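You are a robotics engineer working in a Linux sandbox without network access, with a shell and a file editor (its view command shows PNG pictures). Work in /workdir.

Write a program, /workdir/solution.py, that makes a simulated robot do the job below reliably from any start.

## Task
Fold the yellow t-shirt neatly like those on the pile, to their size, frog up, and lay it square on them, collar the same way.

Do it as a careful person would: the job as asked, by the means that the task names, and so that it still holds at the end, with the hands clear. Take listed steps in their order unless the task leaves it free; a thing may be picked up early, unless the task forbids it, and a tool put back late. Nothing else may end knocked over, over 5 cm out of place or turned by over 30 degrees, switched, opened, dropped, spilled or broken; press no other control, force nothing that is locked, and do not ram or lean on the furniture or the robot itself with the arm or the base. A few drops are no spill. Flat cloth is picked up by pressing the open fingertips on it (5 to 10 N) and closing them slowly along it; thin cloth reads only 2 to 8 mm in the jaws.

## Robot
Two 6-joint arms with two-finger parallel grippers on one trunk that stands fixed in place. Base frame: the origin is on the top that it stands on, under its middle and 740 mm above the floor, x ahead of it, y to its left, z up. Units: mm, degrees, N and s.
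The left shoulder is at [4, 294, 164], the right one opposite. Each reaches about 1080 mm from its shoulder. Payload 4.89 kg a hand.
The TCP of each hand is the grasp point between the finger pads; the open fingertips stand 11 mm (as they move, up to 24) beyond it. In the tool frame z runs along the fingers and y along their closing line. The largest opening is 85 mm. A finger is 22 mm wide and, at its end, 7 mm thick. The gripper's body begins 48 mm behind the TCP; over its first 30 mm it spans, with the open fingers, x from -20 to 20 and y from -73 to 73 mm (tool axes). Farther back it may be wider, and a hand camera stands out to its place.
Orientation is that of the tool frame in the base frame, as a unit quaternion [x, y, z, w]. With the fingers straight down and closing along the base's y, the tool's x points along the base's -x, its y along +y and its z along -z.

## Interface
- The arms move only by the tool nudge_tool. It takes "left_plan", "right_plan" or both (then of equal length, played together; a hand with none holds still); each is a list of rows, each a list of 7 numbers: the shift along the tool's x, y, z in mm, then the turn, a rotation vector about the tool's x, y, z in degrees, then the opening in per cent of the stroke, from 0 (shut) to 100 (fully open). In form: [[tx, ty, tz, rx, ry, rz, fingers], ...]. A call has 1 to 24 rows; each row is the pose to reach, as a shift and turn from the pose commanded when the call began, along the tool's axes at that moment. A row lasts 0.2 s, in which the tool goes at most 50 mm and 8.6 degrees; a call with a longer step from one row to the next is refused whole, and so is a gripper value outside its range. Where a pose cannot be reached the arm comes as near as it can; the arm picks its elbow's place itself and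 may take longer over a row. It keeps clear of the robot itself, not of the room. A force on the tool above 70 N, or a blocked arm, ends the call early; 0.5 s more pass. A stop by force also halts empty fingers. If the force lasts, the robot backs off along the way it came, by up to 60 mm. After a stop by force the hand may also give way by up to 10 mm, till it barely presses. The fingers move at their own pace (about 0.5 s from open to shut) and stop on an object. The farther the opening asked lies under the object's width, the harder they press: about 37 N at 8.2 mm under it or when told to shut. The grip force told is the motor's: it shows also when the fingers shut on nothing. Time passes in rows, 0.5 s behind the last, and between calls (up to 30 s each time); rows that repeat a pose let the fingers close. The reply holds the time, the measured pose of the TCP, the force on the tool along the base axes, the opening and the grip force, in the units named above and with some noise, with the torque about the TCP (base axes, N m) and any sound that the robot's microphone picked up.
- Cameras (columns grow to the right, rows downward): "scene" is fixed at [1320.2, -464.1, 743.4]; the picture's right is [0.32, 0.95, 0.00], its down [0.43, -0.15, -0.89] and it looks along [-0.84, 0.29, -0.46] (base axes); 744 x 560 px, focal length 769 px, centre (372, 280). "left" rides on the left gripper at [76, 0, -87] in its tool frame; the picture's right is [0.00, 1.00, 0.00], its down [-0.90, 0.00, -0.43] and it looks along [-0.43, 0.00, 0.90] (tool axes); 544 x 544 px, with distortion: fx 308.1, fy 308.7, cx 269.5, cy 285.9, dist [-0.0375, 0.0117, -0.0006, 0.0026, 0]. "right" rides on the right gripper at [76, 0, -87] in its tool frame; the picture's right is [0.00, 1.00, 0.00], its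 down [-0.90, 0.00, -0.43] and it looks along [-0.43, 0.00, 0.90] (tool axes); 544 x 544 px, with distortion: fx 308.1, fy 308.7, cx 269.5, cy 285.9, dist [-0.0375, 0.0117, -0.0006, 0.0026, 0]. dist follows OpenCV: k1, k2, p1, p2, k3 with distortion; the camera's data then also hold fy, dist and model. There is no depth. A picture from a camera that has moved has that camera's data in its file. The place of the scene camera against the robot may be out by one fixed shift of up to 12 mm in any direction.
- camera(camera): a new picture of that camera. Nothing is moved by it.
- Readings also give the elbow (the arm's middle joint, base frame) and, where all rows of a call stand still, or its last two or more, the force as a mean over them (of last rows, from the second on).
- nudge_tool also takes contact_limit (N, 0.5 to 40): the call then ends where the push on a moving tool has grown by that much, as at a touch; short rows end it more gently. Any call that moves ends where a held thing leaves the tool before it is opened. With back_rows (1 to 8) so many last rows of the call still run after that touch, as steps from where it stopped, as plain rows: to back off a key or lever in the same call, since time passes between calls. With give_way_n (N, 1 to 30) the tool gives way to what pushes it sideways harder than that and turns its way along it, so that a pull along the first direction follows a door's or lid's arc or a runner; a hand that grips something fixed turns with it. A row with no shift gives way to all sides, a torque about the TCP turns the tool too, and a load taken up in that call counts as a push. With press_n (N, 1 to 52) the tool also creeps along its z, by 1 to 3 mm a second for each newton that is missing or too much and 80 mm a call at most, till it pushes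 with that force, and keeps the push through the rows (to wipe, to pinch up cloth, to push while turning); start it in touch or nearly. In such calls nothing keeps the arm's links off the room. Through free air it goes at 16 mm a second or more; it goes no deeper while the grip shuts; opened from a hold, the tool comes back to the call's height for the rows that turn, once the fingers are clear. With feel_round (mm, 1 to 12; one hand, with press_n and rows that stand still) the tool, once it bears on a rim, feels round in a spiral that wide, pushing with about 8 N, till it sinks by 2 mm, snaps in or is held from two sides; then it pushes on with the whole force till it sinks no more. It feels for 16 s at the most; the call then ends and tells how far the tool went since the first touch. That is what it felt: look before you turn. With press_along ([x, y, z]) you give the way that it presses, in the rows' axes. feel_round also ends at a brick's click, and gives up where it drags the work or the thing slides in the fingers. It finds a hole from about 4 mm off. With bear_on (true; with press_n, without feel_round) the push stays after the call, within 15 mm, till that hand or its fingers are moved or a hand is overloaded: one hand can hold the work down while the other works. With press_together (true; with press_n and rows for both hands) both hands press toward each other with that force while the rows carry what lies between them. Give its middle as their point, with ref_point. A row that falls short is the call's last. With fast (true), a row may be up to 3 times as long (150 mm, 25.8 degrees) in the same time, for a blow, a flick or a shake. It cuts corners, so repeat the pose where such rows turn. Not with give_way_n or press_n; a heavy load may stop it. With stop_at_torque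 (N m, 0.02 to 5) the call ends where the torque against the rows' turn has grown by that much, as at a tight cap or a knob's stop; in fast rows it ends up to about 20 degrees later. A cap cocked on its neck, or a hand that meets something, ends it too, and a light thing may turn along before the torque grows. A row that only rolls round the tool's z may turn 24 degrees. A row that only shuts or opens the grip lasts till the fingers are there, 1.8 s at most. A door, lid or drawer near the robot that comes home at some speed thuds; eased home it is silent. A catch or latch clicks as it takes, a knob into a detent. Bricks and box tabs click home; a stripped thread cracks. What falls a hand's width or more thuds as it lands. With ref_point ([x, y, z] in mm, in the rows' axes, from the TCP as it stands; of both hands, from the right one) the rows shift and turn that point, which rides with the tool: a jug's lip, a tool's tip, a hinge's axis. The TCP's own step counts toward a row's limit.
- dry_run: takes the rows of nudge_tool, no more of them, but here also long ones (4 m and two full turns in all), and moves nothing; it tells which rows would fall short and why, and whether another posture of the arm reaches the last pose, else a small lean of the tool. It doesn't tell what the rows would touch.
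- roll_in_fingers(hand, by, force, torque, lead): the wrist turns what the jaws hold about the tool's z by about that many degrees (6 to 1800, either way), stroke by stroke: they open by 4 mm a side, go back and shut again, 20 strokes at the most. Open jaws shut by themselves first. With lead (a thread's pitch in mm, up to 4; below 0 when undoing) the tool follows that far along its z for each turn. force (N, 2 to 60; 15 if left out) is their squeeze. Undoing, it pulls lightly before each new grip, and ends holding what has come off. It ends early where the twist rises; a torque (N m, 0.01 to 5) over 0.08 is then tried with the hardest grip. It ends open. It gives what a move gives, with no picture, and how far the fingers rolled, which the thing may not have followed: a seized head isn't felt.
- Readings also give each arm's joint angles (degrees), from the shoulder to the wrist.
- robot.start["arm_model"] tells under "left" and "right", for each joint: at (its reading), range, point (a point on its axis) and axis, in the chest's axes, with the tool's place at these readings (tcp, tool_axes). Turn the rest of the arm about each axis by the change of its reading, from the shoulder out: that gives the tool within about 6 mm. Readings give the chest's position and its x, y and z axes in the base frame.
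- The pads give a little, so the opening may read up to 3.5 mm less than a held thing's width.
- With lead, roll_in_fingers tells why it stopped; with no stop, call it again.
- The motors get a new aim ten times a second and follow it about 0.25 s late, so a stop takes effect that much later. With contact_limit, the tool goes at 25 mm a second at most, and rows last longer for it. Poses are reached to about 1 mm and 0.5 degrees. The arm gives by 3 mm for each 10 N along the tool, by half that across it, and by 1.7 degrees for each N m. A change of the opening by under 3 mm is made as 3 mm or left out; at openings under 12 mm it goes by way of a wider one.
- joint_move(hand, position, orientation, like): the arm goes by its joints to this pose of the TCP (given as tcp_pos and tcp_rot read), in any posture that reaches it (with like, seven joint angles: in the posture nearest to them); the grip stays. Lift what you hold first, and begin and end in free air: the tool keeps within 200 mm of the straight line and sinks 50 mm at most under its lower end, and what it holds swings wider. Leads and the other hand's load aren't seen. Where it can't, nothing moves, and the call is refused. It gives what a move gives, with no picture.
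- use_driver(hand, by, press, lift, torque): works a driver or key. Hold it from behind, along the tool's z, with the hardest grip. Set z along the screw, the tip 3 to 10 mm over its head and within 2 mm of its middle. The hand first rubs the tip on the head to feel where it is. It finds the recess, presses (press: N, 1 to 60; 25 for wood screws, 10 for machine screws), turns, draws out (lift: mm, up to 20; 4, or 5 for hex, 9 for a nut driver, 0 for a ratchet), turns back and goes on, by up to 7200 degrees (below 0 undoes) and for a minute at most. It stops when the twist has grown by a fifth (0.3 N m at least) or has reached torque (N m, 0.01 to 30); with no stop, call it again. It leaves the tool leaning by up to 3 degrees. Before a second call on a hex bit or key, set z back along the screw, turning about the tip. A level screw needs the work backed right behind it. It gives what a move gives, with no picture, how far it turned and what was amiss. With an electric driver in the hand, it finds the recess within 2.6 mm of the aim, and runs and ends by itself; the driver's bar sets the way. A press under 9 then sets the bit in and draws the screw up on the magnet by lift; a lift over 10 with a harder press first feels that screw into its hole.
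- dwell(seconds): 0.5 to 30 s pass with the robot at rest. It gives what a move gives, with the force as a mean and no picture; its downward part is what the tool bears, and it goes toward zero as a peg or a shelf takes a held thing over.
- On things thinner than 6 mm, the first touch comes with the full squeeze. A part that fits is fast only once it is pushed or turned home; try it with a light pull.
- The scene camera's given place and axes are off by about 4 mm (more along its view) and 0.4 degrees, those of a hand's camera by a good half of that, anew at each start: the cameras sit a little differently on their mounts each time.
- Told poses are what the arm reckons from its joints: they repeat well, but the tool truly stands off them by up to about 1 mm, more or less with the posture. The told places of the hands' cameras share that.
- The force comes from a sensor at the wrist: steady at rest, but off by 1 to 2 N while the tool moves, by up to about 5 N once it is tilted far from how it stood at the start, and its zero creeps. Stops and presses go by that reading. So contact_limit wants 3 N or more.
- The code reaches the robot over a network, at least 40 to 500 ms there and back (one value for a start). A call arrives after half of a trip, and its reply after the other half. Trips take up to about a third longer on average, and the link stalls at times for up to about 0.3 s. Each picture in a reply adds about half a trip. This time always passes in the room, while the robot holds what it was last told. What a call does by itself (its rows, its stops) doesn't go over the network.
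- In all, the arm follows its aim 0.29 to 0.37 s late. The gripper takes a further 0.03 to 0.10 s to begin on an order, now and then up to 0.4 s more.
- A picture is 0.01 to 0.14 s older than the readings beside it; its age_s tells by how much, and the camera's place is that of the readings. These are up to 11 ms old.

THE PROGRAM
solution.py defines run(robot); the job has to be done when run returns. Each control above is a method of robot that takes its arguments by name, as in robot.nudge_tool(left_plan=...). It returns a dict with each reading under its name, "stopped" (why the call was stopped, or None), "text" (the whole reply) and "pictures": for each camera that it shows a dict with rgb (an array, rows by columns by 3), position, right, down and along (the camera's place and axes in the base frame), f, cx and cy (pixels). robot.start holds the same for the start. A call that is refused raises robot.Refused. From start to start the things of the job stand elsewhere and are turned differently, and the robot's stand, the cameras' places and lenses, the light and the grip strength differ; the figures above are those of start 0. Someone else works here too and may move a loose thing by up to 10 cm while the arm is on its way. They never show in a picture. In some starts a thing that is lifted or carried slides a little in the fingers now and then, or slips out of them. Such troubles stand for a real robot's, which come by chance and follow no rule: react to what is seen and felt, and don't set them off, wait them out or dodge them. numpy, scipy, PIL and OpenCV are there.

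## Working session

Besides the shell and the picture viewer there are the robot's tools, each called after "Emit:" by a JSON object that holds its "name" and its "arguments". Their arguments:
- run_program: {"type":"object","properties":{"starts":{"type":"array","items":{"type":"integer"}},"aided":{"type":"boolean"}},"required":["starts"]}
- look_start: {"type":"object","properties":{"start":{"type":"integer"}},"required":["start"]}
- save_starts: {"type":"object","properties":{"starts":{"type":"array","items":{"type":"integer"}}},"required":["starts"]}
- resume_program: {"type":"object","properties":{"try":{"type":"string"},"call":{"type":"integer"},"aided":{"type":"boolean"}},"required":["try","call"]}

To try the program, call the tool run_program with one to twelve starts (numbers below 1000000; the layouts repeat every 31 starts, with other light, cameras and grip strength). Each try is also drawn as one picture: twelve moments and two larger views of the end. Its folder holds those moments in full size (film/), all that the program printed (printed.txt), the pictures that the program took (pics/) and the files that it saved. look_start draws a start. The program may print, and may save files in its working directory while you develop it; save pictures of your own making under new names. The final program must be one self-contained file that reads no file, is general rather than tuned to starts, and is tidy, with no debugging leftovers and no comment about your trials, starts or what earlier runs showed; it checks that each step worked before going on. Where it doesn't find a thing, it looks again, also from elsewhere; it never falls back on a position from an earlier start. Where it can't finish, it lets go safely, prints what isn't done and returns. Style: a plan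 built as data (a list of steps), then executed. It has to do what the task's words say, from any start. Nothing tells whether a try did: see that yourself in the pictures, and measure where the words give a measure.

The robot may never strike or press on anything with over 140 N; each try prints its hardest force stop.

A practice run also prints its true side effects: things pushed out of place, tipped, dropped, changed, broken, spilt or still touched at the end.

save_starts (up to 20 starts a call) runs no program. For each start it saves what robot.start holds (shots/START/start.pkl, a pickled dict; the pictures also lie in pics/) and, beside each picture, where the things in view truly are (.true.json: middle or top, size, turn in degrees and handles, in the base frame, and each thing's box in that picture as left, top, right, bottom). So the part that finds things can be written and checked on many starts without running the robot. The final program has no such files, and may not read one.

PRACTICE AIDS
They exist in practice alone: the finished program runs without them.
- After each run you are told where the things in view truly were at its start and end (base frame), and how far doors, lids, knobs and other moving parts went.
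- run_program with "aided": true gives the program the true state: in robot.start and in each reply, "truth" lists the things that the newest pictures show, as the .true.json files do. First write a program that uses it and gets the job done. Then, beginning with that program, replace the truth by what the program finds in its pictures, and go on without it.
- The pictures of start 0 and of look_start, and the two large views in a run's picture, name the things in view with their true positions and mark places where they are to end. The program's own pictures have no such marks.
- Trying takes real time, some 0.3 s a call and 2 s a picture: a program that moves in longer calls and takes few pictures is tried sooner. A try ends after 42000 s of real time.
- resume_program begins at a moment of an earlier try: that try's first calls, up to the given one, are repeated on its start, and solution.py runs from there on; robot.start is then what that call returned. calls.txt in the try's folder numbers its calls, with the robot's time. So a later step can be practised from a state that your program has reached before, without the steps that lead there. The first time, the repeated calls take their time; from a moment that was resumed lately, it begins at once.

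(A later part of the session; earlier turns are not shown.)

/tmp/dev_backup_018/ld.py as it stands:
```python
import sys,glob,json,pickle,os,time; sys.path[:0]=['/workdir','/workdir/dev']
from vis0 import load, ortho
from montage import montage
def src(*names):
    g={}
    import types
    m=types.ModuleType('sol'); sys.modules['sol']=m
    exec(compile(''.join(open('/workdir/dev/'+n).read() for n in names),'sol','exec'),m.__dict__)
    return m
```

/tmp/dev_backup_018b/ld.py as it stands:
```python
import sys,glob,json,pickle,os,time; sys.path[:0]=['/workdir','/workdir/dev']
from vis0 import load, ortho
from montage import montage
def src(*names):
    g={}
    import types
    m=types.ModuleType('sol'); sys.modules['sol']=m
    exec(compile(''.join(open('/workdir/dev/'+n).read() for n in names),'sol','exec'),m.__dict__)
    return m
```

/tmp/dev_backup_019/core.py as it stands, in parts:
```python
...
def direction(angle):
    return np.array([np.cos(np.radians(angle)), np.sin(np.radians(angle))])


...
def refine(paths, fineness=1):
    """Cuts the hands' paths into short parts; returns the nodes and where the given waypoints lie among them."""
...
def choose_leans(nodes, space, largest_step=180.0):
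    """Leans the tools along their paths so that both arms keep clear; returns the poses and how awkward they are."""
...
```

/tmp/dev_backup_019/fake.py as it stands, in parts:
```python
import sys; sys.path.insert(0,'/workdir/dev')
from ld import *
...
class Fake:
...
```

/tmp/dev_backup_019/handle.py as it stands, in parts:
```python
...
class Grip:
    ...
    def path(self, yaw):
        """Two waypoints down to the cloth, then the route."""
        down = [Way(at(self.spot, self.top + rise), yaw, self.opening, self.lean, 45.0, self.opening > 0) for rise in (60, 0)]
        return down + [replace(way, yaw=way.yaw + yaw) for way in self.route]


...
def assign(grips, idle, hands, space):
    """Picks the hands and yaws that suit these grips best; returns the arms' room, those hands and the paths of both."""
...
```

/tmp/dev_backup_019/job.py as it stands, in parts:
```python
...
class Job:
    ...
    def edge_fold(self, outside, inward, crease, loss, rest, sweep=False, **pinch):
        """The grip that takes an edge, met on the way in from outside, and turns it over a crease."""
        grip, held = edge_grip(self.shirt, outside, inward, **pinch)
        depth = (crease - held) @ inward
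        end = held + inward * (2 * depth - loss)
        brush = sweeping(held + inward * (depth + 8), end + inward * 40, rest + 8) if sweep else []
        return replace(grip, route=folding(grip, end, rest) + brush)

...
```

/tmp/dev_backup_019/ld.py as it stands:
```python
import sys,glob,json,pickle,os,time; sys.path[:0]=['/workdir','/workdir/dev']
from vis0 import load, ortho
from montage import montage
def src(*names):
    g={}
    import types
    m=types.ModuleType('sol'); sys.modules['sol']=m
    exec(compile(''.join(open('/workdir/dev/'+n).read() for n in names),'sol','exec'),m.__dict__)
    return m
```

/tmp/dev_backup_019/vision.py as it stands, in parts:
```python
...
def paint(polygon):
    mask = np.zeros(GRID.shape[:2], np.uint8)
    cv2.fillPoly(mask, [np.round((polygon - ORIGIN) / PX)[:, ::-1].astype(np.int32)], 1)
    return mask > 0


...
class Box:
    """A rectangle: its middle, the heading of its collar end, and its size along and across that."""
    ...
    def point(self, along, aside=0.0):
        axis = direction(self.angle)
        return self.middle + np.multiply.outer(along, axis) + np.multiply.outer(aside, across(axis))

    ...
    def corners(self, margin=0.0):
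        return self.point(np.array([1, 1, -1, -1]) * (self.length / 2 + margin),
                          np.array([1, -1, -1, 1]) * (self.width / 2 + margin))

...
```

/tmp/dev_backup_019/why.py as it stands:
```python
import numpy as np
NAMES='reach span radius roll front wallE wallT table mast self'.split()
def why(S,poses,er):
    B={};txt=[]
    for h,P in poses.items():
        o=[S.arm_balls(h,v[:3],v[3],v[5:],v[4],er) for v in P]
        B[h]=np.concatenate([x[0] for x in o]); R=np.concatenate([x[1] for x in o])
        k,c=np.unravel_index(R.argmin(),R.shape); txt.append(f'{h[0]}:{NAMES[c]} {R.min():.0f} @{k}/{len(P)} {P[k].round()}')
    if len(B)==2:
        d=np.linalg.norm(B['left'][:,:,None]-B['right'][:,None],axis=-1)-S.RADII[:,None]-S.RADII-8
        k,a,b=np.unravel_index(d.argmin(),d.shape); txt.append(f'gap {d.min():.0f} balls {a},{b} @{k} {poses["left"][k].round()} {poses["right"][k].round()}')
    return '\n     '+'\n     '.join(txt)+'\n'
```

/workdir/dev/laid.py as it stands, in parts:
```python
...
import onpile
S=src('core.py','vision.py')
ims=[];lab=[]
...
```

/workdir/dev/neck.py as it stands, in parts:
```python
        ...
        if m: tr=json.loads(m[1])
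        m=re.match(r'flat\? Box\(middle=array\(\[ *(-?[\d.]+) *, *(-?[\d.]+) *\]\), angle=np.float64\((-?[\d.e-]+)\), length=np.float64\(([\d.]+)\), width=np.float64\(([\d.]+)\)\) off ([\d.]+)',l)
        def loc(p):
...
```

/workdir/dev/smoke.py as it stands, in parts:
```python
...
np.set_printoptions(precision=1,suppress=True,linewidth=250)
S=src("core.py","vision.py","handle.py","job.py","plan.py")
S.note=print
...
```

View /workdir/view/a.png

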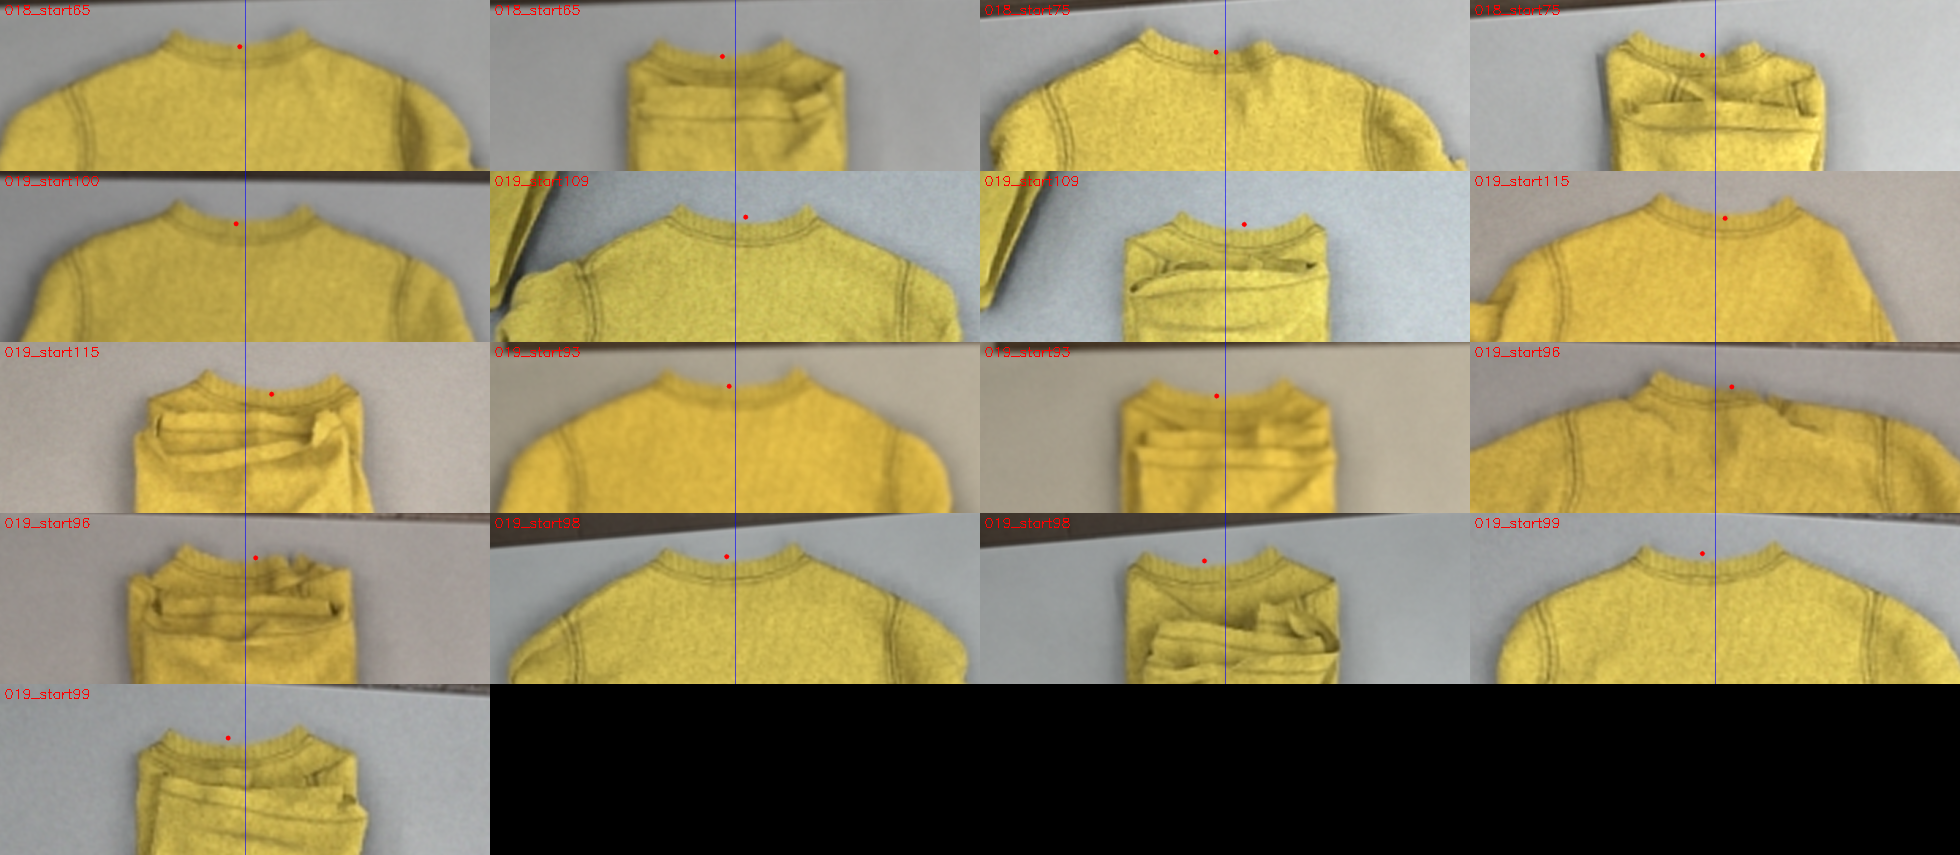

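```bash
cd /workdir; for d in runs/019* runs/018*; do [ -f $d/log.txt ] && grep -q "^profile" $d/log.txt && { echo == $d; grep -E "^(profile|halved|hem sides|flat)" $d/log.txt | sed 's/np.float64//g; s/Box.*length=/ /' | cut -c1-170; }; done
```

```text
== runs/019_start100
flat?  (436.4906926391897), width=(293.10992739115966)) off 7.2 sleeves -212.6650319417301 193.42002900422779
flat?  (432.45288714024593), width=(302.14218361884826)) off 5.8 sleeves -205.23289104723423 202.8300506012369
profile 1 [-9. -9. -9. -9. -7. -5. -5. -5. -6. -6. -6. -6. -8. -8. -8. -8. -7. -5. -7. -9.]
profile -1 [63. 69. 61. 45. 35. 21.  9.  7.  6.  6.  4.  4.  4.  2.  2.  2.  3.  3.  1.  3.]
profile -1 [ 1.  1.  1.  7. 11. 13. 13. 14. 14. 12. 12.  8.  6.  6.  4.  4.  5.  3.  1.  1.]
hem sides ((80.35148821103968), (-91.65141873648331))
halved -221.08487332109038 211.54231935953385 [ -9.  -9. -11. -11.  -9.  -9.  -9.  -9. -10. -10. -12. -12. -12. -14. -14. -14. -13. -13. -13. -15.   1.   1.   1.   7.  11
hem sides ((80.25834880091745), (-91.66306116274859))
halved -221.75886844225784 209.56563809887385 [ -9.  -9. -11. -11.  -9.  -9.  -9.  -9. -10. -10. -12. -12. -12. -12. -12. -14. -13. -13. -13. -15.   1.   1.   1.   7.  11
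hem sides ((80.36313063730498), (-89.84937386980249))
halved -221.09651574735568 211.55396178579915 [-11. -11. -11. -11.  -9.  -9.  -9.  -9. -10. -10. -12. -12. -12. -12. -14. -14. -13. -13. -13. -15.   1.   1.   1.   7.  11
== runs/019_start109
flat?  (423.4314735647072), width=(303.4965558884985)) off 2.4 sleeves -183.37479443566684 195.28917893397949
profile 1 [-10.  -8.  -7.  -6.  -4.  -4.  -3.  -2.  -2.  -1.  -1.  -1.  -2.  -3.  -2.  -2.  -2.  -1.  -1.]
profile -1 [ -6.  -5.  -5.  -4.  -4.  -4.  -7.  -6.  -5.  -5.  -5.  -6.  -8.  -9. -10. -12. -11. -11. -12.]
hem sides ((74.53929918373055), (-85.40414450272442))
halved -21.960470766774666 204.49136854727396 [ -7.  -9. -10.  -9.  -9.  -8.  -8.  -9.  -9.  -2.  -2.  -4.  -5.  -6.  -6.  -7.  -7.  -7.]
== runs/019_start115
flat?  (436.1688605696361), width=(315.84151347974193)) off 5.7 sleeves -171.10081587127135 232.9535351215078
profile 1 [ 6.  8.  8.  8.  8. 10. 10. 10.  8.  8.  8.  8.  8.  6.  4.  4.  4.  6.  6.  4.]
profile -1 [-14. -12. -12. -10.  -8.  -6.  -6.  -4.  -4.  -4.  -4.   4.   8.   8.  10.  10.   8.   4.  -2.  -2.]
hem sides ((88.6706092406865), (-77.32931739482243))
halved -13.24036882499093 214.68243691819555 [ 2.  2.  2.  2.  2.  2.  2.  2.  2.  0.  8. 10. 12. 12. 10.  6.  0.  0.]
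halved -9.319344412988848 208.77645602251803 [-0. -0. -0. -0. -0.  2.  2.  2.  2.  0. 10. 12. 14. 14. 14. 10.  2.  4.]
== runs/019_start93
flat?  (434.80097275287466), width=(311.518411329619)) off 3.1 sleeves -193.51794918535165 202.2861739366619
profile 1 [-8. -8. -7. -5. -4. -4. -4. -3. -3. -2. -2. -2. -1. -1. -2. -2. -2. -1. -1. -2.]
profile -1 [-6. -6. -5. -1.  1.  0. -0. -0. -1. -1.  0.  0. -0. -1. -1. -2. -0. -0. -1. -3.]
hem sides ((74.09357354239012), (-84.77658279853384))
halved -25.551760969875907 206.82585055623738 [-4. -4. -5. -7. -8. -8. -8. -7. -7. -8. -2. -2. -0. -1. -1. -2. -2. -1. -1. -3.]
== runs/019_start96
flat?  (424.5458878737102), width=(313.17425526670473)) off 8.0 sleeves -225.03327074131093 236.6899229521619
profile 1 [2. 4. 5. 7. 6. 8. 7. 7. 8. 8. 7. 7. 8. 8. 7. 8. 8. 9. 9. 8.]
profile -1 [-8. -6. -5. -4. -4. -3. -1. -0.  0.  1. -1. -0. -2. -1. -1. -2. -1. -1. -0. -0.]
hem sides ((83.04509672983892), (-83.00237414581204))
halved -18.783575924734937 212.75422365298456 [ 1. -1. -2. -1.  0.  0.  3.  5.  5.  7.  6.  5.  5.  1. -0. -1. -1. -3.]
== runs/019_start98
flat?  (423.9210851378234), width=(304.09893616650874)) off 2.9 sleeves -204.46833939349696 184.75945624866532
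profile 1 [-22. -17. -12. -10.  -9.  -8.  -8.  -8.  -8.  -8.  -9.  -9.  -9.  -9.  -9.  -9.  -9.  -8.  -9. -10.]
profile -1 [-9. -8. -6. -4. -4. -2.  0.  1.  2.  2.  1. -1. -3. -3. -2. -1.  0.  1.  0.  0.]
hem sides ((69.96286934852445), (-81.9498619464075))
halved -31.181225298232327 209.44366239117727 [ -9. -11. -11. -10. -11. -10.  -9.  -9.  -9.  -8.   1.  -0.  -2.  -2.  -3.  -1.  -0.   0.  -0.  -0.]
== runs/019_start99
flat?  (431.26991315028374), width=(309.7745475604388)) off 3.4 sleeves -216.88079256742802 177.6097085554409
profile 1 [-10.  -7.  -6.  -4.  -3.  -2.  -1.  -0.   1.   1.   2.   3.   2.   3.   2.   2.   3.   2.   3.   2.]
profile -1 [ 7.  9.  4. -1. -1.  0.  2.  3.  2.  3.  2.  2.  1.  0.  1.  1.  2.  2.  2.  3.]
hem sides ((68.49017252135532), (-94.89626655829888))
halved -30.702770857710412 203.39516191511598 [-3. -4. -4. -4. -3. -1. -3. -2. -2. -4.  2.  2.  3.  4.  5.  4.  6.  7.  5. -1.]
== runs/018_start62
flat?  (432.08013644102203), width=(308.8317458385299)) off 3.4 sleeves -227.84481770599788 214.15253016802814
profile 1 [-6. -6. -5. -2.  0.  1.  3.  4.  4.  5.  5.  4.  2.  1.  2.  2.  1.  1.  2.  2.]
profile -1 [-11. -12. -12. -11.  -8.  -6.  -6.  -5.  -4.  -2.  -3.  -3.  -4.  -4.  -5.  -4.  -2.  -3.  -3.  -6.]
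hem sides ((83.38763321641632), (-79.10232956435445))
halved -19.976328482721527 211.97704567877852 [ 5.  4.  2.  1.  2.  2.  3.  3.  4. -3. -3. -2. -1. -1. -2. -2. -3. -5.]
== runs/018_start65
flat?  (431.8071536018671), width=(311.06855171884126)) off 3.4 sleeves -203.0870243630214 205.62004251182768
profile 1 [-12. -10.  -9.  -7.  -4.  -4.  -3.  -3.  -2.  -3.  -3.  -2.  -2.  -3.  -3.  -4.  -3.  -2.  -2.  -3.]
profile -1 [-3. -2. -2. -1.  2.  2.  4.  3.  2.  2.  1.  1.  0. -1. -1. -2. -2. -1. -1. -2.]
hem sides ((74.62277871508383), (-87.36577193495606))
halved -26.810121780946467 205.11577889148003 [-3. -2. -3. -3. -4. -4. -3. -4. -4.  1.  1.  0. -1. -1. -2. -1. -1. -2.]
== runs/018_start69
flat?  (431.99616545605386), width=(288.21208675704014)) off 3.4 sleeves -193.9521301000738 209.5988813374867
profile 1 [ 1.  1.  6. 10. 12. 13. 13. 13. 12. 11.  3.  3.  2.  3.  3.  3.  2.  1.  1.]
profile -1 [-10.  -3.  -1.   1.   1.   3.   5.   6.   6.   6.   4.   2.  -0.  -1.   1.   2.   3.   3.   2.]
hem sides ((92.59950469963833), (-85.47359229179952))
halved -215.106189288662 204.88181456951847 [  3.   3.  -1.   6.  10.  12.  12.  12.   8.   5.  -1.  -4.  -5.  -5.  -6.  -6.  -6.  -8.  -9. -10.  -1.   1.   3.   6.   8. 
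hem sides ((89.58243273123364), (-83.48134216227422))
halved -51.30379623954629 202.71366838714846 [ 13.  17.  17.  16.  15.  15.  13.   9.  -2.  -8. -12.   9.   9.   8.   4.   2.   2.   4.   5.   5.   3.   2.]
== runs/018_start75
flat?  (424.9789050452435), width=(313.81196161871344)) off 7.9 sleeves -199.2509938443972 193.10089112701309
profile 1 [-11. -10.  -8.  -7.  -7.  -6.  -6.  -5.  -5.  -4.  -4.  -4.  -4.  -4.  -4.  -4.  -4.  -3.  -3.  -1.]
profile -1 [-11.  -9.  -9.  -7.  -6.  -5.  -4.  -4.  -3.  -3.  -3.  -4.  -5.  -6.  -6.  -5.  -3.  -3.  -3.  -5.]
hem sides ((71.60525369570351), (-80.27020199116393))
halved -24.66595965598041 212.84432036168317 [-4. -5. -6. -5. -5. -5. -5. -5. -1.  0. -4. -6. -5. -6. -6. -5. -4. -3. -3. -4.]
== runs/018_start82
flat?  (424.8411347132956), width=(310.41944412936266)) off 9.2 sleeves -185.3691531558418 214.53450879309852
profile 1 [-13. -13. -12. -10.  -8.  -6.  -4.  -3.  -2.  -1.  -1.  -0.  -0.  -0.  -0.  -0.  -0.  -0.   0.   0.]
profile -1 [-11. -11.  -9.  -7.  -5.  -3.  -2.  -1.  -0.   1.   1.   2.   2.   2.   3.   3.   5.   6.   4.   4.]
hem sides ((75.2999069090052), (-79.24804690347649))
halved -18.409531001619207 211.56616343929022 [ -4.  -7.  -8.  -9.  -8.  -9. -10. -10.  -9.   1.   1.   1.   2.   3.   4.   6.   6.   6.]
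```

```bash
cd /workdir; grep -A12 "STEP fold the hem" runs/019_start100/log.txt | cut -c1-200 | head -16; grep -E "^(place|take|flat)" runs/019_start100/log.txt | cut -c1-200; cat > /tmp/h.py <<'E'
import sys; sys.path.insert(0,'/workdir/dev')
from fake import *
from why import why
np.set_printoptions(precision=0,suppress=True,linewidth=250)
S=src("core.py","vision.py","handle.py","job.py")
f=Fake(7); j=S.Job(f); j.side=1; j.arms.space.side['right']+=70
for mid,ang in (((321,-79),0),((321,-79),-2),((325,-120),0),((325,-100),8),((325,-60),0),((325,-160),0)):
  b=S.Box(np.array(mid,float),ang,432,302); j.body=b; j.shirt=S.paint(S.Box(b.middle,ang,432,172).corners())
  for least in (6,25):
    g=[j.edge_fold(b.point(-236,sg*(86-19)),S.direction(ang),b.point(-2.),20.,16.,least=least,top=8.) for sg in (1,-1)]
    r=S.assign(g,S.IDLE,S.HANDS,j.arms.space)
    print(mid,ang,least,round(r[0]),why(S,S.choose_leans(S.refine(r[2])[0],j.arms.space)[0],j.arms.space))
E
python3 /tmp/h.py
```

```text
STEP fold the hem up to the shoulders
hem sides (np.float64(80.35148821103968), np.float64(-91.65141873648331))
take 1 room -24 {'left': (array([120.2, -19. ]), -90), 'right': (array([ 129. , -152.9]), 90)}
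setback the arms cannot reach a carry
#65 t=214.9 (+4.2) real=8 rows=4  
      left tip [340.7 269.9 397.7] yaw -0 lean [9.1 0.2] F [-0.3, 1.1, -0.5] w 85.1 gf 0.0
      right tip [ 487.3 -148.9  544.9] yaw 0 lean [8.8 0.1] F [0.7, -0.2, -0.4] w 84.7 gf 0.2
#66 t=216.1 (+1.2) real=5 rows=1  
      left tip [341.4 270.8 398.4] yaw -0 lean [11.8  0.1] F [0.5, 1.3, -0.2] w 85.1 gf 0.0
      right tip [ 492.6 -149.7  542.9] yaw -0 lean [11.6 -0. ] F [1.0, -0.6, -0.6] w 84.7 gf 0.1
#67 pic left {"centre": [319.0, -86.0, 8.0], "corners": [[95.0, -2.0, 9.0], [108.0, -170.0, 4.0], [501.0, -166.0, 12.0], [517.0, -2.0, 4.0]], "top_z": 40.0, "own_corners": [[121.0, -97.0, 18.0], [100.
#68 pic right {"centre": [319.0, -86.0, 8.0], "corners": [[95.0, -2.0, 9.0], [108.0, -170.0, 4.0], [501.0, -166.0, 12.0], [517.0, -2.0, 4.0]], "top_z": 40.0, "own_corners": [[121.0, -97.0, 18.0], [100
halved -221.08487332109038 211.54231935953385 [ -9.  -9. -11. -11.  -9.  -9.  -9.  -9. -10. -10. -12. -12. -12. -14. -14. -14. -13. -13. -13. -15.   1.   1.   1.   7.  11.  13.  13.  14.  14.  14.  12
--
STEP fold the hem up to the shoulders
hem sides (np.float64(80.25834880091745), np.float64(-91.66306116274859))
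place [ 380. -140.] -95.0
take 1 room 10 {'right': (array([217.2, -53.5]), -59)}
place [ 340. -100.] 0.0
take 1 room 10 {'right': (array([ 387.4, -347.1]), -22), 'left': (array([296.3, -21.4]), -74)}
place [330. -80.] 0.0
take 1 room 12 {'left': (array([222.7,  -9.4]), -27), 'right': (array([ 269.6, -276.8]), 58)}
flat? Box(middle=array([325.5, -75.6]), angle=np.float64(0.19249729954937841), length=np.float64(436.4906926391897), width=np.float64(293.10992739115966)) off 7.2 sleeves -212.6650319417301 193.420029
place [330. -80.] 0.0
take 1 room 11 {'right': (array([ 475.7, -209.7]), -40), 'left': (array([494. ,  44.2]), 29)}
place [330. -80.] 0.0
take 1 room 11 {'left': (array([128.4,  51.2]), -37), 'right': (array([ 135.9, -228.8]), 44)}
flat? Box(middle=array([320.8, -79.1]), angle=np.float64(0.33353282787576405), length=np.float64(432.45288714024593), width=np.float64(302.14218361884826)) off 5.8 sleeves -205.23289104723423 202.8300
take 1 room 8 {'right': (array([133.8,  43.3]), 0), 'left': (array([414.1,  83.9]), 0)}
take 2 room 15 {'left': (array([ 385.8, -255.3]), 0)}
take 1 room 10 {'right': (array([ 136.2, -214.7]), 0)}
take 1 room -24 {'left': (array([120.2, -19. ]), -90), 'right': (array([ 129. , -152.9]), 90)}
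take 1 room -24 {'left': (array([120.2, -19.1]), -90), 'right': (array([ 129. , -152.9]), 90)}
take 1 room -24 {'left': (array([120.2, -18.9]), -90), 'right': (array([ 128. , -151.1]), 90)}
(321, -79) 0 6 -16 
     l:mast -16 @1/13 [128. -12.   8. -90.  32.  -5.  30.]
     r:wallE 13 @2/13 [ 153. -146.   67.   90.   16.    3.    0.]
     gap 18 balls 18,18 @9 [471. -12.  16. -90.   0.  49.   0.] [ 471. -146.   16.   90.    0.   49.   -9.]

(321, -79) 0 25 -4 
     l:mast -4 @1/13 [144. -12.   8. -90.  32.  -5.  -0.]
     r:wallE 0 @0/13 [ 142. -146.   68.   90.   32.   -5.    5.]
     gap 2 balls 18,18 @1 [144. -12.   8. -90.  32.  -5.  -0.] [ 142. -146.    8.   90.   32.   -5.    0.]

(321, -79) -2 6 -8 
     l:mast -8 @1/13 [132.  -5.   8. -92.  32.  -4.  30.]
     r:wallE 15 @2/13 [ 152. -140.   67.   88.   16.    3.   -0.]
     gap 18 balls 18,18 @9 [471. -17.  16. -92.   0.  49.  -2.] [ 468. -151.   16.   88.    0.   49.  -11.]

(321, -79) -2 25 18 
     l:table 19 @8/12 [330. -12.  16. -92.   0.  49.  -2.]
     r:wallE 18 @0/12 [ 162. -140.   68.   88.   32.   -5.    5.]
     gap 18 balls 12,18 @7 [322. -12.  32. -92.   0.  43.  -2.] [ 391. -148.   85.   88.    0.   43.   -2.]

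(325, -120) 0 6 -22 
     l:mast -0 @1/13 [132. -53.   8. -90.  32.  -5.   5.]
     r:wallE -8 @0/13 [ 132. -187.   68.   90.   32.   -5.   15.]
     gap -22 balls 19,19 @0 [132. -53.  68. -90.  32.  -5.   5.] [ 132. -187.   68.   90.   32.   -5.   15.]

(325, -120) 0 25 -22 
     l:mast 9 @1/13 [148. -53.   8. -90.  32.  -5.  10.]
     r:wallE 5 @0/13 [ 148. -187.   68.   90.   32.   -5.   15.]
     gap -22 balls 19,19 @0 [148. -53.  68. -90.  32.  -5.   5.] [ 148. -187.   68.   90.   32.   -5.   15.]

(325, -100) 8 6 -17 
     l:mast 6 @1/13 [127. -60.   8. -82.  32.  -6.   4.]
     r:wallE -17 @0/13 [ 146. -193.   68.   98.   32.   -4.  -11.]
     gap -5 balls 18,18 @1 [127. -60.   8. -82.  32.  -6.   4.] [ 146. -193.    8.   98.   32.   -6.    9.]

(325, -100) 8 25 3 
     l:table 19 @5/9 [397. -22.  16. -82.   0.  48.   8.]
     r:span 17 @1/9 [ 213. -183.    8.   98.   32.   -6.    4.]
     gap 3 balls 18,18 @1 [191. -51.   8. -82.  32.  -6.   4.] [ 213. -183.    8.   98.   32.   -6.    4.]

(325, -60) 0 6 -6 
     l:mast -6 @1/13 [132.   7.   8. -90.  32.  -5.  25.]
     r:wallE 14 @0/13 [ 132. -127.   68.   90.   32.   -5.    5.]
     gap 18 balls 18,18 @9 [475.   7.  16. -90.   0.  49.   0.] [ 475. -127.   16.   90.    0.   49.   -9.]

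(325, -60) 0 25 5 
     l:mast 5 @1/13 [148.   7.   8. -90.  32.  -5.  20.]
     r:table 18 @9/13 [ 459. -127.   16.   90.    0.   49.   -9.]
     gap 18 balls 18,18 @9 [459.   7.  16. -90.   0.  49.   0.] [ 459. -127.   16.   90.    0.   49.   -9.]

(325, -160) 0 6 -10 
     l:mast -3 @1/13 [132. -93.   8.  90.  32.  -5.  45.]
     r:wallE 4 @0/13 [ 132. -227.   68.  -90.   32.   -5.   25.]
     gap -10 balls 14,17 @0 [132. -93.  68.  90.  32.  -5.  40.] [ 132. -227.   68.  -90.   32.   -5.   25.]

(325, -160) 0 25 -10 
     l:table 19 @9/13 [459. -93.  16. -90.   0.  49.   0.]
     r:span -10 @0/13 [ 148. -227.   68.   90.   32.   -5.   -5.]
     gap 8 balls 18,18 @1 [148. -93.   8. -90.  32.  -5.  15.] [ 148. -227.    8.   90.   32.   -5.   15.]
```

```bash
cd /workdir; grep -E "^(body|MOVE|flat|place|span)" runs/019_start94/log.txt | sed 's/np.float64//g' | cut -c1-330; python3 dev/crop.py 2 runs/019_start94/pics/056_left.png runs/019_start94/pics/099_left.png 2>&1 | tail -3; cat dev/crop.py
```

```text
MOVE one
place [415.   0.] 95.0
body None off inf hem None ends (array([500., -96.]), array([372., 242.])) face up True
MOVE ends
place [445.   0.] 5.0
span 323.3007939260601 gained 66.07216403403942
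body Box(middle=array([455.6,  34. ]), angle=(-96.79685211607692), length=(333.81619868536745), width=(308.943764939126)) off 18 hem (array([330., 208.]), array([292., -92.])) ends (array([ 598., -200.]), array([330., 208.])) face up True
MOVE turn
place [410.  60.] 175.0
place [425.  30.] -90.0
body Box(middle=array([418.7,  47.3]), angle=(-90.03806443252338), length=(423.5664813328416), width=(308.0290242375005)) off 11 hem (array([568., 256.]), array([278., 260.])) ends (array([ 278., -132.]), array([568., 256.])) face up True
MOVE shoulders
place [410.  60.] 175.0
body None off inf hem None ends (array([240., -76.]), array([580., 248.])) face up False
MOVE ends
place [445.   0.] 5.0
body None off inf hem None ends (array([ 542., -234.]), array([588., 252.])) face up False
MOVE sleeves
place [410.  60.] 175.0
span 325.67372087152296 gained 55.06974903583057
body Box(middle=array([443.3,  47.4]), angle=(-182.19779417932511), length=(403.6631271632028), width=(317.57677020563494)) off 19 hem (array([630., -80.]), array([638., 206.])) ends (array([ 270., -120.]), array([642., 202.])) face up False
MOVE hem
place [430.  20.] 180.0
flat? Box(middle=array([448.7,  15.5]), angle=(180.38986436087103), length=(408.7452941121652), width=(297.7685966192239)) off 13.6 sleeves -195.16932865389415 207.16158327580882
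body Box(middle=array([448.7,  15.5]), angle=(180.38986436087103), length=(408.7452941121652), width=(297.7685966192239)) off 14 hem None ends (array([ 288., -152.]), array([654., 158.])) face up False
MOVE hem
place [430.  20.] 180.0
span 215.4995100717523 gained 31.505976451962027
flat? Box(middle=array([438.2,   4.9]), angle=(183.75743539913054), length=(424.6622487975134), width=(283.5706410511897)) off 8.5 sleeves -186.06028315948052 182.4890487218498
import sys; sys.path.insert(0,'/workdir/dev')
from ld import *
import cv2, numpy as np
ims=[];lab=[]
for g in sys.argv[2:]:
    im=cv2.imread(g)
    if 'scene' in g:
        hsv=cv2.cvtColor(im,cv2.COLOR_BGR2HSV); m=(hsv[...,0]>18)&(hsv[...,0]<35)&(hsv[...,1]>130); m[:120]=0
        r,c=np.nonzero(m); r,c=int(np.clip(np.median(r),130,430)),int(np.clip(np.median(c),130,614))
        im=cv2.resize(im[r-130:r+130,c-130:c+130],(520,520),interpolation=cv2.INTER_CUBIC)
    ims.append(im); lab.append(g[5:].replace('pics/',''))
montage(ims,'/workdir/view/a.png',int(sys.argv[1]),min(520,1950//int(sys.argv[1])),lab)
```

View /workdir/view/a.png

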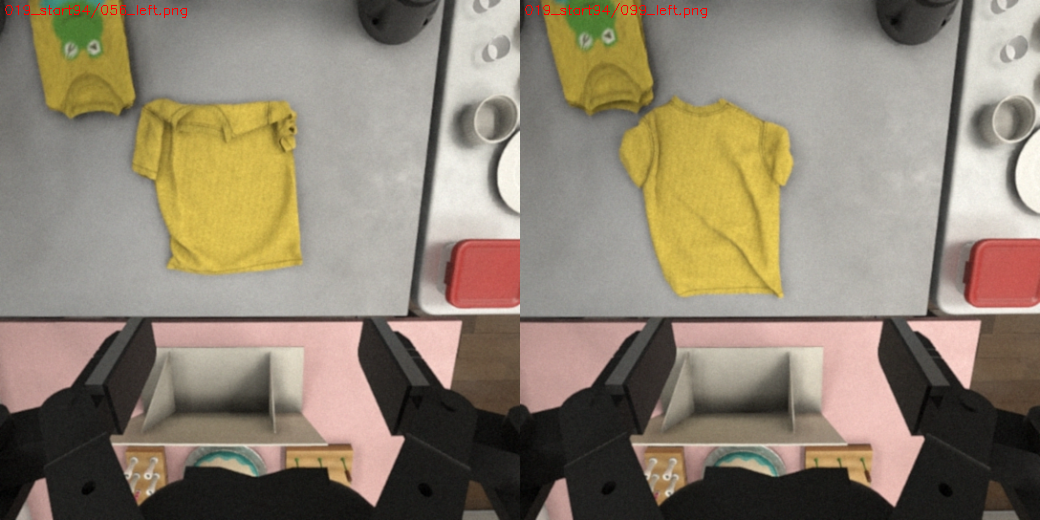

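```bash
cd /workdir; python3 - <<'E'
import cv2,numpy as np,glob
ims=[]
for g in ['runs/019_start109/film','runs/019_start115/film','runs/019_start93/film']:
    f=sorted(glob.glob(g+'/*.png'))[-1]; im=cv2.imread(f); print(im.shape)
    hsv=cv2.cvtColor(im,cv2.COLOR_BGR2HSV); m=(hsv[...,0]>18)&(hsv[...,0]<35)&(hsv[...,1]>130); m[:200]=0
    r,c=np.nonzero(m); r,c=int(np.clip(np.median(r),80,480)),int(np.clip(np.median(c),100,644))
    ims.append(cv2.resize(im[r-80:r+80,c-100:c+100],(640,512),interpolation=cv2.INTER_CUBIC))
cv2.imwrite('view/a.png',np.hstack(ims))
E
```

```text
(400, 640, 3)
(400, 640, 3)
(400, 640, 3)
```

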